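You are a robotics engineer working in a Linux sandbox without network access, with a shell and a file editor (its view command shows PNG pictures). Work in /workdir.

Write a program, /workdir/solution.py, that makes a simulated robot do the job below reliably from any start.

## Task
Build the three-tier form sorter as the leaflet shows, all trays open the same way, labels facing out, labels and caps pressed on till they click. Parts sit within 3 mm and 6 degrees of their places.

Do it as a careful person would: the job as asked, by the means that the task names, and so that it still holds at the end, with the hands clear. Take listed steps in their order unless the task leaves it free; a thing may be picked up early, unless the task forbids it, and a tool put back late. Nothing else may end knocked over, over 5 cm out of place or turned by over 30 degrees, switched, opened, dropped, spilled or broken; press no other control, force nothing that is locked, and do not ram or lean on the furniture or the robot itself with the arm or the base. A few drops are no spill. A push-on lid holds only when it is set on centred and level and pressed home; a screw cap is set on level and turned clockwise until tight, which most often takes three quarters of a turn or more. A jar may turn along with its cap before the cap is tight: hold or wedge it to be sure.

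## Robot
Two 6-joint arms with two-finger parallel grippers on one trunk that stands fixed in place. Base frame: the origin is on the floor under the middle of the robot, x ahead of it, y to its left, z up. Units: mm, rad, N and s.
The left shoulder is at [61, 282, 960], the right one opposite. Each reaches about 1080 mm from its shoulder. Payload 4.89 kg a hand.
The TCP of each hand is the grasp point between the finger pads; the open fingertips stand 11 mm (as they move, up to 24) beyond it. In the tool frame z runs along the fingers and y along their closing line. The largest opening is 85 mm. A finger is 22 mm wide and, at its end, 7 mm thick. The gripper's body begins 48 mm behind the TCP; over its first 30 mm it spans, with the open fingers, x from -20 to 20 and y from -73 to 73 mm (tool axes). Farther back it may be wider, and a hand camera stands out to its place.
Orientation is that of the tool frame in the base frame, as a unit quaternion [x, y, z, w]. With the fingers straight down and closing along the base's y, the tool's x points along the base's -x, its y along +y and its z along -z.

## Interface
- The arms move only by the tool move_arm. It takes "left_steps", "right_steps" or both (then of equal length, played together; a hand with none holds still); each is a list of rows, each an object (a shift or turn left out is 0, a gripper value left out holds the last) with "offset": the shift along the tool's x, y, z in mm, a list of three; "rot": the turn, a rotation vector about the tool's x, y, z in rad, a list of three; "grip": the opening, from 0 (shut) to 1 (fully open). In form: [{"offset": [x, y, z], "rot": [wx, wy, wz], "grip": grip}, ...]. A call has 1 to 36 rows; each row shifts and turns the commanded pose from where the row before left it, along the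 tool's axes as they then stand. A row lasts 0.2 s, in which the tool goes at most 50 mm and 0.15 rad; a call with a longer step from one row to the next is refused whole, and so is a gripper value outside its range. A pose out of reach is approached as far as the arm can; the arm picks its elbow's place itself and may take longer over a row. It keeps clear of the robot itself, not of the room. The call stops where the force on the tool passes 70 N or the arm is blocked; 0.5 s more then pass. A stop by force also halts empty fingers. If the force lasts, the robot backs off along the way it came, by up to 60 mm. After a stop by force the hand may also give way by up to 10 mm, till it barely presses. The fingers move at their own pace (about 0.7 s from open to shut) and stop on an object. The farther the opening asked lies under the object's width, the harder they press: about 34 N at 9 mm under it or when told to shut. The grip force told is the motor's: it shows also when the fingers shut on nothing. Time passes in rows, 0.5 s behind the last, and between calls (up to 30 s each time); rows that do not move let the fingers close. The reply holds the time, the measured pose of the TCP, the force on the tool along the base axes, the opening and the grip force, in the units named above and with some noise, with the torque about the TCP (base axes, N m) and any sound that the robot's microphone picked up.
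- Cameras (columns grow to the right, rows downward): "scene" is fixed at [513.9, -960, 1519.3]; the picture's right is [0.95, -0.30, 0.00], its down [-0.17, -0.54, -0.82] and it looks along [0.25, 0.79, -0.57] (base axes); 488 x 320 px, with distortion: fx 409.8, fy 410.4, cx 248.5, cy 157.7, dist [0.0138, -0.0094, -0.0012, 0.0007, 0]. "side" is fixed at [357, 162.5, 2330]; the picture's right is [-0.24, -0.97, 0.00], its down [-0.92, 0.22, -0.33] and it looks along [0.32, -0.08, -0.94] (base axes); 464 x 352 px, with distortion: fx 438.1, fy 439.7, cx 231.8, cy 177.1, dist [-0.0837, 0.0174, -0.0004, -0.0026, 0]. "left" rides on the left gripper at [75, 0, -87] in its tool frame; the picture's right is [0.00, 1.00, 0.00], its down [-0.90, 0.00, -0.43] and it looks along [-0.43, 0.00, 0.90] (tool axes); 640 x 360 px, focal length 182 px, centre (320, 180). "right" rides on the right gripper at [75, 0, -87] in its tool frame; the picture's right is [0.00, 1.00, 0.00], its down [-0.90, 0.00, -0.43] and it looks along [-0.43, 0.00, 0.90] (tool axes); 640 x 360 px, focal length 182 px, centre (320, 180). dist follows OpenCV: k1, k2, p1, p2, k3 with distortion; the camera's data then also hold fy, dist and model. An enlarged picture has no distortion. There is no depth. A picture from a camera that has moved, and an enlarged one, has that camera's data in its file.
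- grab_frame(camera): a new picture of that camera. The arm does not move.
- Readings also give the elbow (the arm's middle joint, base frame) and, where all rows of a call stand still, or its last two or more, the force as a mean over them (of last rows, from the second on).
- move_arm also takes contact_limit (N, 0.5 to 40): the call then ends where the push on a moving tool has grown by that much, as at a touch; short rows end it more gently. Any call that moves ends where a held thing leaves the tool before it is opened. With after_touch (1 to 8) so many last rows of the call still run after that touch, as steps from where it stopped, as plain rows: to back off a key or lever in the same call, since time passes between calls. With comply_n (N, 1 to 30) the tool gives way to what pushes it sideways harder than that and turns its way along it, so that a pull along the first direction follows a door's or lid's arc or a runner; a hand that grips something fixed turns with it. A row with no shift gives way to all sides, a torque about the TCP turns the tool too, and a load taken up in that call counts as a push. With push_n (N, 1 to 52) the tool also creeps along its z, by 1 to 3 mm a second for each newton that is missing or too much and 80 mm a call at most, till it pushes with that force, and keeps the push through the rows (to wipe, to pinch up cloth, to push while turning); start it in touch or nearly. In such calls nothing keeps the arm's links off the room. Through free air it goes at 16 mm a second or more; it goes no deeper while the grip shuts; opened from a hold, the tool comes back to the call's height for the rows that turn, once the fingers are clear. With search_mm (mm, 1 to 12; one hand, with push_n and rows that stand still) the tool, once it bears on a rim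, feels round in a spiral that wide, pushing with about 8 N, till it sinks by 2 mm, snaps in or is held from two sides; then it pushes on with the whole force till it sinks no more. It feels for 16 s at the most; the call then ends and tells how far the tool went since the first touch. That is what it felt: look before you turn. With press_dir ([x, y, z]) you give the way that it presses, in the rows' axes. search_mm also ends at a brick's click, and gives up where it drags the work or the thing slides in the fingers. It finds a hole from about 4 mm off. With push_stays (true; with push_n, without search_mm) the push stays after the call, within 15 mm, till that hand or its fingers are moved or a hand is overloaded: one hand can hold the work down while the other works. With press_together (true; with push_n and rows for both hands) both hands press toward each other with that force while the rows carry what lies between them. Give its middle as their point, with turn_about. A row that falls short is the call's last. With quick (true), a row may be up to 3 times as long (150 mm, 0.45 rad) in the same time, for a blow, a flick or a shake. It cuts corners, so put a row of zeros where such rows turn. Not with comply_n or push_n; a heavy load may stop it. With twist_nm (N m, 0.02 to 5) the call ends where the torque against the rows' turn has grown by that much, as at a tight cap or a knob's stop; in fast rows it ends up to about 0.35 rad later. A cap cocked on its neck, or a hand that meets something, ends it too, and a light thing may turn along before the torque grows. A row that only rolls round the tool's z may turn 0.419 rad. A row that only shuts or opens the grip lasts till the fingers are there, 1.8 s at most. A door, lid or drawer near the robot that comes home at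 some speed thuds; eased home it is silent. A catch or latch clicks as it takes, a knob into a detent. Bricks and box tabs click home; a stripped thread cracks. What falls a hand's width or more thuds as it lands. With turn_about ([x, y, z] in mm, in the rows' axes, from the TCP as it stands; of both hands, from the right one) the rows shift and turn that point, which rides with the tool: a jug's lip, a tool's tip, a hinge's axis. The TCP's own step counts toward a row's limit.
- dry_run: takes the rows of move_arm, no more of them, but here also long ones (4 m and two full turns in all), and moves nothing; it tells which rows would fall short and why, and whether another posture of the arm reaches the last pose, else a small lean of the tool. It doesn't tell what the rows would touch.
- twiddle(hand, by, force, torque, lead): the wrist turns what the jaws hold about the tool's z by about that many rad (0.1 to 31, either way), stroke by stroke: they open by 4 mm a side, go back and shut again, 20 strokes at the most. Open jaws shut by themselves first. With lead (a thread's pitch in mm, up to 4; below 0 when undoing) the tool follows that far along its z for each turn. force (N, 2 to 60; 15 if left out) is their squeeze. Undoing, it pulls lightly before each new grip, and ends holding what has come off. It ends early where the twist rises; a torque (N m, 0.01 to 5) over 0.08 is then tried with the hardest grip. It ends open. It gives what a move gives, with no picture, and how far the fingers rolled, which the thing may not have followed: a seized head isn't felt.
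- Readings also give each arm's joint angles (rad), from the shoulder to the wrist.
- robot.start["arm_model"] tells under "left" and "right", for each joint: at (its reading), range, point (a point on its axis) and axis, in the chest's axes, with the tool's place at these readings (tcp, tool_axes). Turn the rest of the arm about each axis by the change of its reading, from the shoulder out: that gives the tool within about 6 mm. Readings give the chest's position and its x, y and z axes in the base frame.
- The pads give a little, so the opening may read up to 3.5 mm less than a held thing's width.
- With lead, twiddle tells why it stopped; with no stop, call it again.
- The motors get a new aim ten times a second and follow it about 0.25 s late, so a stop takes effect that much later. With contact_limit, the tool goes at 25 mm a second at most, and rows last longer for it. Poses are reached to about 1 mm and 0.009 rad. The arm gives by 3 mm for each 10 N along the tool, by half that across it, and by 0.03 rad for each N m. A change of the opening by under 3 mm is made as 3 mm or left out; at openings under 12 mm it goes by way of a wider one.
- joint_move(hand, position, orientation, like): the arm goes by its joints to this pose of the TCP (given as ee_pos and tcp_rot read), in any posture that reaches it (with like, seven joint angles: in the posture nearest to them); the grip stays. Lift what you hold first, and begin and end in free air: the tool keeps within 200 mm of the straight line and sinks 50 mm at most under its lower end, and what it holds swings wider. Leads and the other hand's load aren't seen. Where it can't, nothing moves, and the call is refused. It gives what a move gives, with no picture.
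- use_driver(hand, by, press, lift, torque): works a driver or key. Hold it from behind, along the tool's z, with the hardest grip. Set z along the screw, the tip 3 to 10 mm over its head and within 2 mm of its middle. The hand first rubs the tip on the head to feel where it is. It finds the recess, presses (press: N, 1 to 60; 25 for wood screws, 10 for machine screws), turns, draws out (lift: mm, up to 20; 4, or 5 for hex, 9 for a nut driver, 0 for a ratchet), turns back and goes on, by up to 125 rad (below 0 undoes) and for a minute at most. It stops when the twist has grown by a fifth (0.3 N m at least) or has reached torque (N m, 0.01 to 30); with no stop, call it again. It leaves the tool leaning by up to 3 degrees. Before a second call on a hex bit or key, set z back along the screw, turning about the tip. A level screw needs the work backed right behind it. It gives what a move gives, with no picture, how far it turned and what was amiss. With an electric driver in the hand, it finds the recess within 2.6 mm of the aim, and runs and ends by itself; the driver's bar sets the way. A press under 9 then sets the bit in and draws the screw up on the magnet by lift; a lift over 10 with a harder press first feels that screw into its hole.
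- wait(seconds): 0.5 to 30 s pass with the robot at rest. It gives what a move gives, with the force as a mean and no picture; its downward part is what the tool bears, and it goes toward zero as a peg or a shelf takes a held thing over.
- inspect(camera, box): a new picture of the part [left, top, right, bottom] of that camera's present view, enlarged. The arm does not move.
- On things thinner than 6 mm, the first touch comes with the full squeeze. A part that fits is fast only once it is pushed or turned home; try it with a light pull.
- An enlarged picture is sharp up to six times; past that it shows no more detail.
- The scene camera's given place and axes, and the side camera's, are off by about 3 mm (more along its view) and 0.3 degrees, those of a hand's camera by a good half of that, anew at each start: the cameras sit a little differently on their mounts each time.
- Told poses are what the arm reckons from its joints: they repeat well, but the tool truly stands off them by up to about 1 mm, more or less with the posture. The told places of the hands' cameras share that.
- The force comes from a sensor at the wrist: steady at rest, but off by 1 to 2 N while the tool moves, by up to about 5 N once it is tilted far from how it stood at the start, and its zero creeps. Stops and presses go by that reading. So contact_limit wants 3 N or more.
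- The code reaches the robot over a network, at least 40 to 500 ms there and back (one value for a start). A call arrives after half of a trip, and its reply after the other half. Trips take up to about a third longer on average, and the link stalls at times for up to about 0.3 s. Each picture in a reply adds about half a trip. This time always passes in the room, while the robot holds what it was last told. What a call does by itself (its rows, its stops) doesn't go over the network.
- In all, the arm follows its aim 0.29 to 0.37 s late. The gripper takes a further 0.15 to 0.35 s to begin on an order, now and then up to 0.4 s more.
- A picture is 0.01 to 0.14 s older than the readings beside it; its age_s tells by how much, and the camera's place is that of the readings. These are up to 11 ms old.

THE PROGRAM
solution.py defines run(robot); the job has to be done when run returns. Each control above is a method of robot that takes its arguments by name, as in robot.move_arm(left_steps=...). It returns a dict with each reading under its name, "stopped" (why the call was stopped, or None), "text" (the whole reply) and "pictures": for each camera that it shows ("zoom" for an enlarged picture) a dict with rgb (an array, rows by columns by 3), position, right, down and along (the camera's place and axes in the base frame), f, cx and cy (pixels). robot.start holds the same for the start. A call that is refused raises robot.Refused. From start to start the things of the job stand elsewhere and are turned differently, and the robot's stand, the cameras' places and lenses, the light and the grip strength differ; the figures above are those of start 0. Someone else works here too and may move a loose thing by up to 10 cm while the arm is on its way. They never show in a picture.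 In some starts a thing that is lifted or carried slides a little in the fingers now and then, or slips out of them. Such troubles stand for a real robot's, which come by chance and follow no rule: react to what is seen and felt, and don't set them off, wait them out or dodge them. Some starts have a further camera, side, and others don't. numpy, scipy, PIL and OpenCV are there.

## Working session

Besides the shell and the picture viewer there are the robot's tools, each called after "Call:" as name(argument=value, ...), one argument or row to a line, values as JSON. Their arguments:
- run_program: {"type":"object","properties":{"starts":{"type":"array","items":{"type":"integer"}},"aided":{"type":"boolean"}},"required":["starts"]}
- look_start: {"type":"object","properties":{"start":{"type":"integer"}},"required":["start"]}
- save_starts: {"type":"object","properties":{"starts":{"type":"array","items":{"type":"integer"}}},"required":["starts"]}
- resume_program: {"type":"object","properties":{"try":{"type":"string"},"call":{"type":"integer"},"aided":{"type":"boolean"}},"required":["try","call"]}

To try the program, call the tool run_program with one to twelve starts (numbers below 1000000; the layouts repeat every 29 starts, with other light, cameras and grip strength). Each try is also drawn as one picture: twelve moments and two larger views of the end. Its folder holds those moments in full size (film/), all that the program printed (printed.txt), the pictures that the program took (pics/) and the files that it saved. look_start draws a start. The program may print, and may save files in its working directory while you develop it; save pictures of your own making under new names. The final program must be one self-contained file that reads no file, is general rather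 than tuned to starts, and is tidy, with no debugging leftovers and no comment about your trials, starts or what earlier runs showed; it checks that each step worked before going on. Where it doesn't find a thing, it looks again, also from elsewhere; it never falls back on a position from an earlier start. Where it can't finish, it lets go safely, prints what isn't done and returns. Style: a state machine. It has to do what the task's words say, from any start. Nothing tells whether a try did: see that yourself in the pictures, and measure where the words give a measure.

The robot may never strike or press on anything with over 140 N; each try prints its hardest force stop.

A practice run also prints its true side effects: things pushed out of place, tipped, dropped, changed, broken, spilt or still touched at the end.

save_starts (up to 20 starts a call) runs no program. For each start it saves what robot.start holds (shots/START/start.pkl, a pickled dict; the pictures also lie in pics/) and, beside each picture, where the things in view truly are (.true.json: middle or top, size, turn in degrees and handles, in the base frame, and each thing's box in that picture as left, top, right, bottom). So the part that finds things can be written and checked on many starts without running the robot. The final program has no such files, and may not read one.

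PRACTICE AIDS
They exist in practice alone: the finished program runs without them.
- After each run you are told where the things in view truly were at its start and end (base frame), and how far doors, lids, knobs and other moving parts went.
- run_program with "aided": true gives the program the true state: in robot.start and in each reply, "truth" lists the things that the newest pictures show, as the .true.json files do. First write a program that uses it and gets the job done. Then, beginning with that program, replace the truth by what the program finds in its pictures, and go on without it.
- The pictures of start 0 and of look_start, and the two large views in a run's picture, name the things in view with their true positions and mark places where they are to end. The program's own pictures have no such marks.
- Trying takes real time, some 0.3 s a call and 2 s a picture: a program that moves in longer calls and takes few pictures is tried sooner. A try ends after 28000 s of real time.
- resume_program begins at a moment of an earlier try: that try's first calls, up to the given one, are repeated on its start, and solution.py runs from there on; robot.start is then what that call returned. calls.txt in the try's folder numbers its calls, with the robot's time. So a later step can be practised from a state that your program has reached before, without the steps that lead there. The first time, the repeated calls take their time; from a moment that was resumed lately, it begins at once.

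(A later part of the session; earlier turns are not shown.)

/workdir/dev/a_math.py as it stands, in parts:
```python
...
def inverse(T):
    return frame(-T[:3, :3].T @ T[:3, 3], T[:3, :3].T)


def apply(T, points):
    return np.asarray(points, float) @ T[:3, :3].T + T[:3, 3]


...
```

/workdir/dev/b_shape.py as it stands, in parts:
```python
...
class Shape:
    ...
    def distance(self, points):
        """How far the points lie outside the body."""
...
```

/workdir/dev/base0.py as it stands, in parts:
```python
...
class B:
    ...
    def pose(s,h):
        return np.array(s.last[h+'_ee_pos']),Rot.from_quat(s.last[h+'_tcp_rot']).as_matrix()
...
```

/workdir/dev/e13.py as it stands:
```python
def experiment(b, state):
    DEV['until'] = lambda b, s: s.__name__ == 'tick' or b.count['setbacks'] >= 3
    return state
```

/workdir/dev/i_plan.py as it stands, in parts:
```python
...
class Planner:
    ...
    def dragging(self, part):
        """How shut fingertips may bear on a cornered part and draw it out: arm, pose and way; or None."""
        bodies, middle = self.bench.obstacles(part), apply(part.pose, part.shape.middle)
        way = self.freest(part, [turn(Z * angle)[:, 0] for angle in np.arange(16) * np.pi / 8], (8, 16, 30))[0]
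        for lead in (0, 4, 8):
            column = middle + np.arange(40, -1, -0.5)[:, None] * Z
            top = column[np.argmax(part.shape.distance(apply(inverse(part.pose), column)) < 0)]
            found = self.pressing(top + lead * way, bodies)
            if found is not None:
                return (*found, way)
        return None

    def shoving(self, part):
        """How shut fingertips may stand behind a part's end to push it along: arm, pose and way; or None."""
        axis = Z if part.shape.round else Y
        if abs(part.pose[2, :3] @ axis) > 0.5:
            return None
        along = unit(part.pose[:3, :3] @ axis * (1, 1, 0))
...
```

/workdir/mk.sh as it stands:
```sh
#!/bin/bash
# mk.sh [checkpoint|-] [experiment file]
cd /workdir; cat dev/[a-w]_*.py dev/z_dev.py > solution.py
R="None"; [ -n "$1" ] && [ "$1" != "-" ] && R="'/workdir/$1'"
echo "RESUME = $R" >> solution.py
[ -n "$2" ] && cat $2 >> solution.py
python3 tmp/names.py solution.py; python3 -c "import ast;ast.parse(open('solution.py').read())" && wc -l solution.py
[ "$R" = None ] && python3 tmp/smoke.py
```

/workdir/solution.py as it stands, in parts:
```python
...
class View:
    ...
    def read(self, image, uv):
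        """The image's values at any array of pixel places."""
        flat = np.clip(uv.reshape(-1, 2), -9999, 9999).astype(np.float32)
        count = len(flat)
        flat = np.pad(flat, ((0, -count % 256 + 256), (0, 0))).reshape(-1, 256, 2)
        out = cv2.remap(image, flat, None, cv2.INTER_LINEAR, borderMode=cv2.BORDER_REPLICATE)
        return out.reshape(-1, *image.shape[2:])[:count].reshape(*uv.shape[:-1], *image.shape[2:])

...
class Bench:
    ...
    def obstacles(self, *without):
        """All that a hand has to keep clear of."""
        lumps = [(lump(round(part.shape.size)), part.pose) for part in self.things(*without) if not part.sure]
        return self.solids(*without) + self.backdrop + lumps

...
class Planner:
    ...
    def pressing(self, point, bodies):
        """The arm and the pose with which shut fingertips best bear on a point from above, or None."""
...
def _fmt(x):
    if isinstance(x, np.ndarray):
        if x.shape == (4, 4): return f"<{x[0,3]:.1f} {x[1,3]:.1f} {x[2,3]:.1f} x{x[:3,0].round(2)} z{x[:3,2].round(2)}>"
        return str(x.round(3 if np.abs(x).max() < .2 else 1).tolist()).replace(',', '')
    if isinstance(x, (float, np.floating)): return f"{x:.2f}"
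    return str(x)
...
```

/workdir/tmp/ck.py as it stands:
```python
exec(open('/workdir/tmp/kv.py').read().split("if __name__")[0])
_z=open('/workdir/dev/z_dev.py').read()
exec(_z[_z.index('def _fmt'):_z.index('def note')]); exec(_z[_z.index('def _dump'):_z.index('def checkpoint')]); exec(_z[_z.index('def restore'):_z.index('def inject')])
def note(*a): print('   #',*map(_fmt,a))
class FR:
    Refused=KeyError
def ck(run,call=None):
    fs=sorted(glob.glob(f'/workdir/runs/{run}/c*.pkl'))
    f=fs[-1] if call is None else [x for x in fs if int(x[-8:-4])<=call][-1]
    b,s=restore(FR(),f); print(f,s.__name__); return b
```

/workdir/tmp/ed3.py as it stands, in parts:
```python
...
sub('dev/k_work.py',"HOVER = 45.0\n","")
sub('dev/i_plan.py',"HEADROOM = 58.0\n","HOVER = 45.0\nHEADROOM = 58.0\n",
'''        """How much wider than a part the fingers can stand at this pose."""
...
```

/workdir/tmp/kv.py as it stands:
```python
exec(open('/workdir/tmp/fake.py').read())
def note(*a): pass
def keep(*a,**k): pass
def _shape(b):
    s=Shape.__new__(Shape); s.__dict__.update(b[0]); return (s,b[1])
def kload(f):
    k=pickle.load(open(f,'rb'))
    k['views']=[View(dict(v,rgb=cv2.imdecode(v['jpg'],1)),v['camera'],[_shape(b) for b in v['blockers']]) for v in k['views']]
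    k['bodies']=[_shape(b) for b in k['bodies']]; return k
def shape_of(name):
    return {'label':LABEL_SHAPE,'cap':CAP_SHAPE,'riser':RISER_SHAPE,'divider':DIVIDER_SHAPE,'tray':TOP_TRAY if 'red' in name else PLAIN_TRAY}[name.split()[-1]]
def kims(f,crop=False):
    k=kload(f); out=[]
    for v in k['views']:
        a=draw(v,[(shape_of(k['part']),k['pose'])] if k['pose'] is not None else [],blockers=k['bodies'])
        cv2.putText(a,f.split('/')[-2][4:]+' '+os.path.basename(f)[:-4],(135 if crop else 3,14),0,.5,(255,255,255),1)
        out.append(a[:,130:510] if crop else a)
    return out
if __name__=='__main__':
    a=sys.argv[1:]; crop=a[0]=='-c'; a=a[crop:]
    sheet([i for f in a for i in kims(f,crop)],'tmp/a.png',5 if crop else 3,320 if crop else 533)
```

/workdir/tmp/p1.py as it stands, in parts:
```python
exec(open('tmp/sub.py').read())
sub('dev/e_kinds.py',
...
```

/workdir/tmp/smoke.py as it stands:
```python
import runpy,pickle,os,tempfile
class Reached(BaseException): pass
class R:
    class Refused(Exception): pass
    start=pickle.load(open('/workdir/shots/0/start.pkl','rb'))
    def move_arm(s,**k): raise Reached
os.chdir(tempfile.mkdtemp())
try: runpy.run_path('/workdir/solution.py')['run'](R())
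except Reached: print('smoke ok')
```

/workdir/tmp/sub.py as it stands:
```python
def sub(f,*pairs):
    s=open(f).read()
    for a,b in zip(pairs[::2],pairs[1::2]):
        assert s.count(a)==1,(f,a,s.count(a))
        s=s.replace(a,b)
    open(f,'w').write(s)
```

```bash
cd /workdir && cp old/final_046.py solution.py; sed -n 1,150p dev/j_eyes.py; grep -n "==\|move \|drag\|plan\|SETBACK" runs/047_start152/log.txt | cut -c1-220 | head -50
```

```text
# ----------------------------------------------------------------- looking

OVERVIEWS = [((620, 230, 1050), 0.35), ((540, 190, 1130), 0.5), ((680, 260, 1100), 0.25)]
PARKING = (350, 330, 1100)
PATCHES = {"label": (9, 330, 2600, 26), "cap": (11, 130, 1000), "tray": (20, 6000, 200000)}
SEARCH_SPOTS = [(0, 0, 0), (-190, 0, 0), (190, 0, 0)] + [
    (x, side * y, 0) for x in (-115, 60, 220) for y in (170, 360, 520) for side in (-1, 1)]


class Eyes:
    """Takes the hands' cameras to where they are needed and keeps the bench up to date."""

    def __init__(self, bench, arms, planner):
        self.bench, self.arms, self.planner = bench, arms, planner
        self.duds, self.doubted = [], []

    def view(self, arm, point=None, radius=0.0):
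        picture = arm.picture(point, radius)
        hands = [(hand_shape(round(min(each.opening + 0.8, 85))), each.pose) for each in self.arms]
        return View(picture, told_camera(picture) @ arm.trim, hands)

    def bring(self, arm, pose, opening=None):
        """Takes an arm to a pose by a free way. Fingers that stand too wide for it are narrowed first."""
        narrower = opening is not None and opening < arm.opening - 3
        if narrower and self.planner.gaps(arm, pose[None], arm.hand_balls())[0] < 18:
            arm.grip(opening)
        if opening is not None and abs(opening - arm.opening) < 3:
            opening = None
        arm.travel(self.planner.route(arm, pose, opening), opening)

    def park(self, arm):
        """Takes an empty hand out of the way."""
        place = np.array(PARKING) * (1, arm.kinematics.side, 1)
        if np.linalg.norm(arm.pose[:3, 3] - place) > 20:
            roll = arm.kinematics.solve(arm.pose)[0][0, 5]
            upright = turn(Z * np.clip(roll, -1.5, 1.5) * -arm.kinematics.side) @ DOWN
            self.bring(arm, frame(place, upright))

    def look_from(self, point, distance, merit, *without):
        """Brings the handier camera to bear on a point, if need be from farther off; gives the arm, or None."""
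        bench = self.bench
        bodies = bench.solids(*without) + bench.backdrop
        buried = -clearance(point[None, None], 3.0, bench.backdrop, 0.0)[0]
        point = point - 1.2 * buried * bench.table[:3, 0]
        for arm in sorted(self.arms, key=lambda each: -each.kinematics.side * point[1]):
            if arm.load is None:
                if self.planner.other(arm).load is None:
                    self.park(self.planner.other(arm))
                for farther in (0, 65, 130):
                    pose = self.planner.vantage(arm, point, distance + farther, merit, bodies)
                    if pose is not None:
                        self.bring(arm, pose)
                        return arm
        return None

    def overview(self, attempt):
        """Takes both hands high over the table's front."""
        place, pitch = OVERVIEWS[attempt % len(OVERVIEWS)]
        for arm in sorted(self.arms, key=lambda each: each.kinematics.side * each.pose[1, 3]):
            self.bring(arm, frame(np.array(place) * (1, arm.kinematics.side, 1), turn(-Y * pitch) @ DOWN), 85)

    def locate_tray(self, tray, level, arms, views):
        """The pose of a level tray, or None; enlarged pictures tell which way it opens."""
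        pose = find_tray(tray, views, level)
        if pose is None:
            return None
        close = [self.view(arm, pose[:3, 3], 135) for arm in arms]
        keep("tray", part=tray.name, views=close, bodies=[], pose=pose)
        return tray_facing(tray, pose, close, self.bench.solids(tray))

    def review(self, attempt):
        """Makes sure where the tower stands and, with both hands free, the racks and their trays."""
        bench, top = self.bench, self.bench.top_tray()
        free = all(arm.load is None for arm in self.arms)
        if free:
            self.overview(attempt)
            arms = self.arms
            packed = [tray for tray in bench.things() if tray in bench.trays and not tray.stray and tray.seat is None]
        else:
            arms = [self.look_from(top.pose[:3, 3] + TRAY_HEIGHT * Z, 330, lambda way: 3 * way[2])]
            arms, packed = [arm for arm in arms if arm is not None], []
        views = [self.view(arm) for arm in arms]
        for tray in [top, *packed]:
            pose = self.refit(tray, views, (3, 3, 0.5, 0, 0, 0.02), 0.55)
            if pose is None and tray is top:
                pose = self.refit(tray, views, (12, 12, 0.5, 0, 0, 0.09), 0.6)
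            if pose is None:
                pose = self.locate_tray(tray, tray.pose[2, 3], arms, views)
            if tray is not top:
                tray.pose, tray.sure = tray.pose if pose is None else pose, pose is not None
            elif pose is not None:
                bench.move_tower(pose @ flat_frame(0, 0, 0, np.pi * (pose[:3, 0] @ top.pose[:3, 0] < 0)))
        for arm in self.arms if free else ():
            self.review_rack(arm, views)

    def still_seated(self, part):
        """Whether a built-in part is seen in its seat, from where the hands stand or else from close by."""
        point = part.pose[:3, 3]

        def seen_by(arm):
            views = [self.view(arm, point, part.shape.size + 15)]
            return self.refit(part, views, (1.5, 1.5, 1, 0, 0, 0), 0.45) is not None

        if any(map(seen_by, sorted(self.arms, key=lambda arm: gap_between(arm.pose, part.pose)[0]))):
            return True
        arm = self.look_from(point, 200, lambda way: -4 * abs(angle_between(way, Z) - 0.6), part)
        return arm is None or seen_by(arm)

    def review_rack(self, arm, views):
        """Follows the rack on an arm's side, if it has been shoved."""
        shape, pose = self.bench.racks[arm.kinematics.side]
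        bodies = [body for body in self.bench.solids() if body[1] is not pose]
        found = find_shoved(shape, pose, views, bodies)
        if found is not None:
            close = [self.view(arm, apply(found, (x, 0, RAIL_TOP)), 90) for x in (-70, 70)]
            self.bench.move_rack(arm.kinematics.side, fit(shape, found, close, (3, 3, 0.3, 0, 0, 0.02), bodies).pose)

    def survey(self, attempt):
        """Finds the table, the trays, the racks with what they hold, and the loose parts."""
        bench = self.bench
        self.overview(attempt)
        for arm in self.arms:
            arm.calibrate()
        views = [self.view(arm) for arm in self.arms]
        bench.table = find_table(views, TABLE_HEIGHT)
        bench.racks = {}
        bench.backdrop = find_backdrop(views, bench.table, 385)
        for part in bench.parts:
            part.lose()
        for tray, level in zip(bench.trays, TABLE_HEIGHT + np.array([0, BOARD_TOP, BOARD_TOP])):
            tray.pose, tray.sure = self.locate_tray(tray, level, self.arms, views), True
            if tray.pose is None:
                raise Setback(f"the {tray.name} is not seen")
            tray.homes["rack"] = tray.pose
        for side in (-1, 1):
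            views += self.survey_rack(side, attempt)
        self.sight(views)
        keep('survey', part='', views=views, bodies=bench.solids(), pose=None)

    def survey_rack(self, side, attempt):
        bench, views = self.bench, []
        along, across = bench.table[:3, 0], bench.table[:3, 1]
        base = bench.trays[0].pose[:3, 3]
        middle = base + side * 410 * across + 30 * Z
        for lean in (-0.45, 0.3):
            wanted = unit(Z + lean * along - side * 0.2 * (1 + attempt) * across)
            arm = self.look_from(middle, 280, lambda way: 6 * way @ wanted)
            if arm is not None:
1:   0 == survey t=0 cpu=1
32:  30 == choose t=32 cpu=6
33:  30 == examine t=32 cpu=6
36:  36 == choose t=43 cpu=7
37:  36 plan blue label 3.49 15.95 inf 2.32
38:  36 move blue label left 3.49 19.60 False <1064.5 357.8 771.3 x[0.75 0.35 0.56] z[ 0.5   0.24 -0.83]> <671.5 54.3 745.8 x[0. 0. 1.] z[-1.   -0.02  0.  ]>
39:  36 == fetch t=43 cpu=23
41:  38 SETBACK the blue label is not where it was 
42:  38 == recover t=64 cpu=23
48:  43 == choose t=74 cpu=25
49:  43 == examine t=74 cpu=25
54:  56 == choose t=102 cpu=27
55:  56 plan blue label inf 0.10 inf 2.00
56:  56 plan blue label inf 0.10 inf 2.00
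58:  56 == drag t=102 cpu=61
59:  56 drag left <1111.4 432.1 772.4 x[-0.34  0.94  0.  ] z[ 0.67  0.25 -0.7 ]> [-1.0 0.0 0.0]
61:  61 dragged [-23.6 -0.5 -0.5] [1.1 -0.7 4.4]
62:  63 == choose t=145 cpu=61
63:  63 == examine t=145 cpu=61
68:  71 == choose t=154 cpu=63
69:  71 plan blue label 3.84 16.19 inf 1.99
70:  71 move blue label left 3.84 19.60 False <1082.2 422.6 769.3 x[0.61 0.35 0.71] z[ 0.61  0.35 -0.71]> <670.9 79.3 745.8 x[0. 0. 1.] z[-0.85 -0.52  0.  ]>
71:  71 == fetch t=154 cpu=78
74:  77 == carry t=180 cpu=78
76:  81 == set_down t=194 cpu=79
78:  85 == choose t=201 cpu=79
79:  85 plan blue label 4.23 6.86 inf 2.33
80:  85 move blue label left 4.23 57.60 False <659.2 72.2 764.5 x[0.47 0.29 0.83] z[ 0.71  0.43 -0.56]> <763.0 256.4 760.8 x[ 0.52 -0.85  0.  ] z[0. 0. 1.]>
81:  85 == fetch t=201 cpu=94
84:  92 == carry t=235 cpu=95
86:  95 == set_down t=248 cpu=95
88:  99 == choose t=255 cpu=95
89:  99 plan blue label 1.23 0.43 1.66 1.15
90:  99 move blue label left 1.23 11.60 True <775.0 263.6 784.2 x[-0.85 -0.52 -0.  ] z[-0. -0. -1.]> <725.7 -11.3 766.0 x[1.   0.03 0.  ] z[0. 0. 1.]>
91:  99 == fetch t=255 cpu=95
94: 105 == carry t=266 cpu=96
96: 107 == line_up t=270 cpu=96
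99: 110 == insert t=272 cpu=96
102: 114 == check t=278 cpu=96
104: 115 == press t=278 cpu=96
109: 122 == tick t=290 cpu=96
```

```bash
cd /workdir && sed -i 's/>= 3/>= 1/' dev/e13.py && ./mk.sh - dev/e13.py; sed -n 36,48p runs/046_start152/calls.txt
```

```text
2849 solution.py
smoke ok
36 42.0 s inspect
37 61.5 s move_arm
38 61.6 s inspect
39 64.5 s move_arm
40 70.7 s move_arm
41 70.8 s grab_frame
42 71.0 s grab_frame
43 75.7 s move_arm
44 79.5 s move_arm
45 79.7 s inspect
46 84.1 s move_arm
47 84.3 s inspect
48 87.5 s move_arm
```

Call:
resume_program(
  try="046_start152",
  call=43,
)

```text
start 152: the program crashed; ended at 76 s after 0 calls; force stops 0; side effects: none; picture: runs/048_start152/film.png
truly, at the start (base frame, mm): blue form tray middle [843.0, -8.0, 758.0], turned -88.0 degrees; riser middle [718.0, 381.0, 784.0], turned -91.0 degrees; riser middle [745.0, -414.0, 784.0], turned -86.0 degrees; riser middle [764.0, 381.0, 784.0], turned -91.0 degrees; riser middle [948.0, 378.0, 784.0], turned -91.0 degrees; green form tray middle [831.0, 230.0, 766.0], turned -91.0 degrees; riser middle [791.0, -411.0, 784.0], turned -86.0 degrees; riser middle [810.0, 380.0, 784.0], turned -91.0 degrees; riser middle [974.0, -399.0, 784.0], turned -86.0 degrees; riser middle [836.0, -408.0, 784.0], turned -86.0 degrees; red form tray middle [850.0, -257.0, 766.0], turned -86.0 degrees; divider middle [863.0, -456.0, 768.0], turned 4.0 degrees; blue label clip middle [1084.0, 367.0, 746.0], turned 25.0 degrees; green label clip middle [864.0, 462.0, 751.0], turned 177.0 degrees; red label clip middle [707.0, 426.0, 754.0], turned 25.0 degrees; corner cap middle [1013.0, 348.0, 749.0], turned 38.0 degrees
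truly, at the end (base frame, mm): blue form tray middle [843.0, -8.0, 758.0], turned -88.0 degrees; riser middle [718.0, 381.0, 784.0], turned -91.0 degrees; riser middle [745.0, -414.0, 784.0], turned -86.0 degrees; riser middle [764.0, 381.0, 784.0], turned -91.0 degrees; riser middle [948.0, 378.0, 784.0], turned -91.0 degrees; green form tray middle [831.0, 230.0, 766.0], turned -91.0 degrees; riser middle [791.0, -411.0, 784.0], turned -86.0 degrees; riser middle [810.0, 380.0, 784.0], turned -91.0 degrees; riser middle [974.0, -399.0, 784.0], turned -86.0 degrees; riser middle [836.0, -408.0, 784.0], turned -86.0 degrees; red form tray middle [850.0, -257.0, 766.0], turned -86.0 degrees; divider middle [863.0, -456.0, 768.0], turned 4.0 degrees; blue label clip middle [1150.0, 312.0, 746.0], turned 21.0 degrees; green label clip middle [864.0, 462.0, 751.0], turned 177.0 degrees; red label clip middle [707.0, 426.0, 754.0], turned 25.0 degrees; corner cap middle [1013.0, 348.0, 749.0], turned 38.0 degrees
Traceback (most recent call last):
  File "solution.py", line 2836, in run
    b = Builder(robot); state = b.survey
  File "solution.py", line 2348, in __init__
    self.arms = [Arm(robot, hand) for hand in HANDS]
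                 ~~~^^^^^^^^^^^^^
  File "solution.py", line 1241, in __init__
    self.mount = inverse(self.pose) @ told_camera(robot.start["pictures"][hand])
                                                  ~~~~~~~~~~~~~~~~~~~~~~~^^^^^^
KeyError: 'left'
```

```bash
cd /workdir && sed -i 's/>= 1/>= 2/' dev/e13.py && ./mk.sh runs/047_start152/c0043.pkl dev/e13.py; sed -n 38,45p runs/047_start152/calls.txt
```

```text
2849 solution.py
38 63.6 s inspect
39 66.5 s move_arm
40 72.7 s move_arm
41 73.7 s move_arm
42 73.8 s grab_frame
43 74.0 s grab_frame
44 79.1 s move_arm
45 83.0 s move_arm
```

Call:
resume_program(
  try="046_start152",
  call=42,
)

```text
start 152: the program ran to its end; ended at 94 s after 13 calls; force stops 0; side effects: none; picture: runs/049_start152/film.png
truly, at the start (base frame, mm): blue form tray middle [843.0, -8.0, 758.0], turned -88.0 degrees; riser middle [718.0, 381.0, 784.0], turned -91.0 degrees; riser middle [745.0, -414.0, 784.0], turned -86.0 degrees; riser middle [764.0, 381.0, 784.0], turned -91.0 degrees; riser middle [948.0, 378.0, 784.0], turned -91.0 degrees; green form tray middle [831.0, 230.0, 766.0], turned -91.0 degrees; riser middle [791.0, -411.0, 784.0], turned -86.0 degrees; riser middle [810.0, 380.0, 784.0], turned -91.0 degrees; riser middle [974.0, -399.0, 784.0], turned -86.0 degrees; riser middle [836.0, -408.0, 784.0], turned -86.0 degrees; red form tray middle [850.0, -257.0, 766.0], turned -86.0 degrees; divider middle [863.0, -456.0, 768.0], turned 4.0 degrees; blue label clip middle [1084.0, 367.0, 746.0], turned 25.0 degrees; green label clip middle [864.0, 462.0, 751.0], turned 177.0 degrees; red label clip middle [707.0, 426.0, 754.0], turned 25.0 degrees; corner cap middle [1013.0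, 348.0, 749.0], turned 38.0 degrees
truly, at the end (base frame, mm): blue form tray middle [843.0, -8.0, 758.0], turned -88.0 degrees; riser middle [718.0, 381.0, 784.0], turned -91.0 degrees; riser middle [745.0, -414.0, 784.0], turned -86.0 degrees; riser middle [764.0, 381.0, 784.0], turned -91.0 degrees; riser middle [948.0, 378.0, 784.0], turned -91.0 degrees; green form tray middle [831.0, 230.0, 766.0], turned -91.0 degrees; riser middle [791.0, -411.0, 784.0], turned -86.0 degrees; riser middle [810.0, 380.0, 784.0], turned -91.0 degrees; riser middle [974.0, -399.0, 784.0], turned -86.0 degrees; riser middle [836.0, -408.0, 784.0], turned -86.0 degrees; red form tray middle [850.0, -257.0, 766.0], turned -86.0 degrees; divider middle [863.0, -456.0, 768.0], turned 4.0 degrees; blue label clip middle [1150.0, 312.0, 746.0], turned 21.0 degrees; green label clip middle [864.0, 462.0, 751.0], turned 177.0 degrees; red label clip middle [707.0, 426.0, 754.0], turned 25.0 degrees; corner cap middle [1013.0, 348.0, 749.0], turned 38.0 degrees
Setback: no way is found to take the blue label
```

```bash
cd /workdir && cp old/final_046.py solution.py; cut -c1-220 runs/049_start152/log.txt; cat > tmp/t152.py <<'E'
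exec(open('/workdir/tmp/ck.py').read())
b=ck('049_start152'); P=b.planner; part=b.bench.labels[0]; part.sure=True
print(_fmt(part.pose), part.pose[:3,1])
for s,p in b.bench.backdrop: print(_fmt(p), s.most, s.middle)
k=b.arms[0].kinematics; print(k.base,k.upper,k.fore,k.wrist,k.hand,k.lateral)
bodies=b.bench.obstacles(part)
ax=part.pose[:3,1]*-np.sign(part.pose[0,1])
for d in range(0,40,4):
    pt=part.pose[:3,3]+d*ax+5.75*Z
    f=P.pressing(pt,bodies)
    print(d,pt.round(),None if f is None else _fmt(f[1]))
E
python3 tmp/t152.py
```

```text
  43 == examine t=0 cpu=1
  50 at home blue label [0.0 0.0 0.0] 0.00 0
  50 unrecognised blue label [1083.9 366.9 745.8] None
  50 sighting blue label 3 [1148.1 311.6 748.6]
  50 sighting cap 1 [1087.3 267.3 747.8]
  50 == choose t=86 cpu=1
  50 == examine t=86 cpu=1
  56 at home blue label [0.0 0.0 0.0] 0.00 0
  56 recognised blue label <1150.8 312.2 745.8 x[ 0. -0.  1.] z[ 0.35 -0.94 -0.  ]> 2.84 1.03 True False
  56 == choose t=94 cpu=2
  56 plan blue label inf 0.10 inf 2.00
  56 plan blue label inf 0.10 inf 2.00
  56 fishing blue label
  56 SETBACK no way is found to take the blue label 
  56 == recover t=94 cpu=35
/workdir/runs/049_start152/c0056.pkl recover
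<1150.8 312.2 745.8 x[ 0. -0.  1.] z[ 0.35 -0.94 -0.  ]> [-0.94 -0.35 -0.  ]
<611.9 578.1 740.0 x[1.   0.02 0.  ] z[0. 0. 1.]> [ 900.  100. 1500.] [  0.  50. 400.]
<1080.2 -52.4 740.0 x[ 0.86  0.11 -0.5 ] z[0.49 0.06 0.87]> [150. 217. 311.] [ 73.    0.  153.5]
<611.9 578.1 740.0 x[1.   0.02 0.  ] z[0. 0. 1.]> [800.   0. 260.] [ 684. -600.  130.]
[ 59.9 420.  960.1] 425.01809336200176 392.01633857618367 100.05762932205457 242.06022000000002 [   0.   -138.03   -7.02   -7.03 -134.   -134.11]
0 [1151.  312.  752.] None
4 [1147.  311.  752.] None
8 [1143.  309.  752.] None
12 [1140.  308.  752.] None
16 [1136.  307.  752.] None
20 [1132.  305.  752.] None
24 [1128.  304.  752.] <1115.3 306.1 772.7 x[0.17 0.98 0.  ] z[ 0.71 -0.12 -0.7 ]>
28 [1125.  302.  752.] <1111.6 304.7 772.7 x[0.17 0.98 0.  ] z[ 0.71 -0.12 -0.7 ]>
32 [1121.  301.  752.] <1107.8 303.3 772.7 x[0.17 0.98 0.  ] z[ 0.71 -0.12 -0.7 ]>
36 [1117.  300.  752.] <1104.1 301.9 772.7 x[0.17 0.98 0.  ] z[ 0.71 -0.12 -0.7 ]>
```

```bash
cd /workdir && python3 - <<'E'
exec(open('tmp/sub.py').read())
sub('dev/i_plan.py',
'''        """How shut fingertips may bear on a cornered part and draw it out: arm, pose and way; or None."""
''','''        """How shut fingertips may bear on a cornered part and draw it out: arm, pose and way; or None.

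        Where they can't get at its middle, they bear on it nearer to the end that is to lead.
        """
''',
'''        for lead in (0, 4, 8):
            column = middle + np.arange(40, -1, -0.5)[:, None] * Z
            top = column[np.argmax(part.shape.distance(apply(inverse(part.pose), column)) < 0)]
            found = self.pressing(top + lead * way, bodies)
            if found is not None:
                return (*found, way)
        return None
''','''        column = middle + np.arange(40, -1, -0.5)[:, None] * Z
        top = column[np.argmax(part.shape.distance(apply(inverse(part.pose), column)) < 0)]
        axis = Z if part.shape.round else Y
        ahead, end = part.pose[:3, :3] @ axis, part.shape.most @ axis - 3
        ahead *= math.copysign(1, ahead @ way)
        for along, lead in itertools.product(np.arange(0, end, 8) if abs(ahead[2]) < 0.5 else [0], (0, 4, 8)):
            if not along or along + lead * ahead @ way < end:
                found = self.pressing(top + along * ahead + lead * way, bodies)
                if found is not None:
                    return (*found, way)
        return None
''')
E
sed -i 's/>= 2/>= 5/' dev/e13.py && ./mk.sh runs/047_start152/c0043.pkl dev/e13.py
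```

```text
2856 solution.py
```

Call:
resume_program(
  try="046_start152",
  call=42,
)

```text
start 152: the program ran to its end; ended at 351 s after 92 calls; force stops 0; side effects: none; picture: runs/050_start152/film.png
truly, at the start (base frame, mm): blue form tray middle [843.0, -8.0, 758.0], turned -88.0 degrees; riser middle [718.0, 381.0, 784.0], turned -91.0 degrees; riser middle [745.0, -414.0, 784.0], turned -86.0 degrees; riser middle [764.0, 381.0, 784.0], turned -91.0 degrees; riser middle [948.0, 378.0, 784.0], turned -91.0 degrees; green form tray middle [831.0, 230.0, 766.0], turned -91.0 degrees; riser middle [791.0, -411.0, 784.0], turned -86.0 degrees; riser middle [810.0, 380.0, 784.0], turned -91.0 degrees; riser middle [974.0, -399.0, 784.0], turned -86.0 degrees; riser middle [836.0, -408.0, 784.0], turned -86.0 degrees; red form tray middle [850.0, -257.0, 766.0], turned -86.0 degrees; divider middle [863.0, -456.0, 768.0], turned 4.0 degrees; blue label clip middle [1084.0, 367.0, 746.0], turned 25.0 degrees; green label clip middle [864.0, 462.0, 751.0], turned 177.0 degrees; red label clip middle [707.0, 426.0, 754.0], turned 25.0 degrees; corner cap middle [1013.0, 348.0, 749.0], turned 38.0 degrees
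truly, at the end (base frame, mm): blue form tray middle [844.0, -8.0, 758.0], turned -88.0 degrees; riser middle [718.0, 381.0, 784.0], turned -91.0 degrees; riser middle [745.0, -414.0, 784.0], turned -86.0 degrees; riser middle [764.0, 381.0, 784.0], turned -91.0 degrees; riser middle [948.0, 378.0, 784.0], turned -91.0 degrees; green form tray middle [831.0, 230.0, 766.0], turned -91.0 degrees; riser middle [791.0, -411.0, 784.0], turned -86.0 degrees; riser middle [810.0, 380.0, 784.0], turned -91.0 degrees; riser middle [974.0, -399.0, 784.0], turned -86.0 degrees; riser middle [836.0, -408.0, 784.0], turned -86.0 degrees; red form tray middle [850.0, -257.0, 766.0], turned -86.0 degrees; divider middle [863.0, -456.0, 768.0], turned 4.0 degrees; blue label clip middle [729.0, -12.0, 766.0], turned -88.0 degrees; green label clip middle [864.0, 462.0, 751.0], turned 177.0 degrees; red label clip middle [707.0, 426.0, 754.0], turned 25.0 degrees; corner cap middle [1013.0, 348.0, 749.0], turned 38.0 degrees
```

```bash
cd /workdir && cp old/final_046.py solution.py; grep -v "==" runs/050_start152/log.txt | cut -c1-200 | head -40
```

```text
  50 at home blue label [0.0 0.0 0.0] 0.00 0
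  50 unrecognised blue label [1083.9 366.9 745.8] None
  50 sighting blue label 3 [1148.5 311.6 748.3]
  50 sighting cap 1 [1087.5 267.3 748.2]
  56 at home blue label [0.0 0.0 0.0] 0.00 0
  56 recognised blue label <1151.1 312.0 745.8 x[ 0. -0.  1.] z[ 0.35 -0.94 -0.  ]> 2.77 0.99 False False
  56 plan blue label inf 0.10 inf 2.00
  56 plan blue label inf 0.10 inf 2.00
  56 fishing blue label
  56 drag left <1115.1 308.7 772.4 x[0.17 0.98 0.  ] z[ 0.71 -0.12 -0.7 ]> [-1.0 0.0 0.0]
  59 touched [-0.2 -0.3 -0.4] [0.0 -0.7 2.3]
  60 dragged [-24.3 -0.3 -0.6] [1.8 -0.1 5.7]
  68 at home blue label [0.0 0.0 0.0] 0.00 0
  68 recognised blue label <1128.0 311.9 745.8 x[ 0. -0.  1.] z[ 0.35 -0.94 -0.  ]> 2.71 0.89 False False
  68 plan blue label inf 0.10 inf 2.00
  68 plan blue label inf 0.10 inf 2.00
  68 fishing blue label 6.45 7.91
  68 drag left <1115.0 314.2 772.4 x[0.17 0.98 0.  ] z[ 0.71 -0.12 -0.7 ]> [-1.0 0.0 0.0]
  71 touched [0.1 -0.5 -0.3] [0.7 -0.3 2.8]
  72 dragged [-23.2 -0.2 -0.7] [1.7 -0.1 4.6]
  79 at home blue label [0.0 0.0 0.0] 0.00 0
  79 recognised blue label <1106.0 311.9 745.8 x[ 0. -0.  1.] z[ 0.35 -0.94 -0.  ]> 2.69 0.74 False False
  79 sighting cap 3 [1088.3 270.0 748.4]
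  79 plan blue label 5.71 16.19 inf 1.99
  85 recognised cap <1086.8 268.7 749.0 x[-0.  0. -1.] z[-0.25  0.97  0.  ]> 2.37 0.31 True False
  85 plan blue label 4.21 16.19 inf 1.99
  85 fishing blue label 4.40 5.71 6.95
  85 move blue label left 4.21 19.60 False <1081.4 302.7 769.3 x[0.66 0.25 0.71] z[ 0.66  0.25 -0.71]> <670.9 79.3 745.8 x[0. 0. 1.] z[-0.85 -0.52  0.  ]>
  87 refit blue label [0.4 0.1 0.2] [0.0 -0.001 -0.0] 0.87 75 1.00
  90 gripped False [0.101 0.2 0.126] [0.003 -0.002 -0.003] 20.00 [-0.8 0.4 0.5]
  94 in hand blue label [-0.3 0.4 -0.3] [0.0 0.002 -0.0] 0.84 0.84 68
  96 laid True [-0.2 0.5 -0.3] [-0.004 0.002 -0.001] [1.1 -0.6 4.3]
  98 plan blue label 4.23 6.86 inf 2.33
  98 move blue label left 4.23 57.60 False <659.2 72.2 764.5 x[0.47 0.29 0.83] z[ 0.71  0.43 -0.56]> <763.0 256.4 760.8 x[ 0.52 -0.85  0.  ] z[0. 0. 1.]>
 101 refit blue label [0.3 1.3 0.0] [0.001 -0.001 -0.001] 0.65 97 1.00
 104 gripped False [-0.0 0.6 0.2] [-0.005 0.002 -0.0] 58.00 [-0.2 0.4 -0.1]
 108 in hand blue label [-0.5 1.0 0.2] [0.003 -0.054 -0.0] 0.81 0.96 97
 110 laid True [-0.2 0.3 0.2] [-0.004 0.002 -0.001] [-0.7 0.7 -1.0]
 112 plan blue label 1.23 0.43 1.66 1.15
 112 move blue label left 1.23 11.60 True <775.0 263.6 784.2 x[-0.85 -0.52 -0.  ] z[-0. -0. -1.]> <725.7 -11.3 766.0 x[1.   0.03 0.  ] z[0. 0. 1.]>
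```

```bash
cd /workdir && ./mk.sh -
```

```text
UNDEFINED run experiment
2853 solution.py
smoke ok
```

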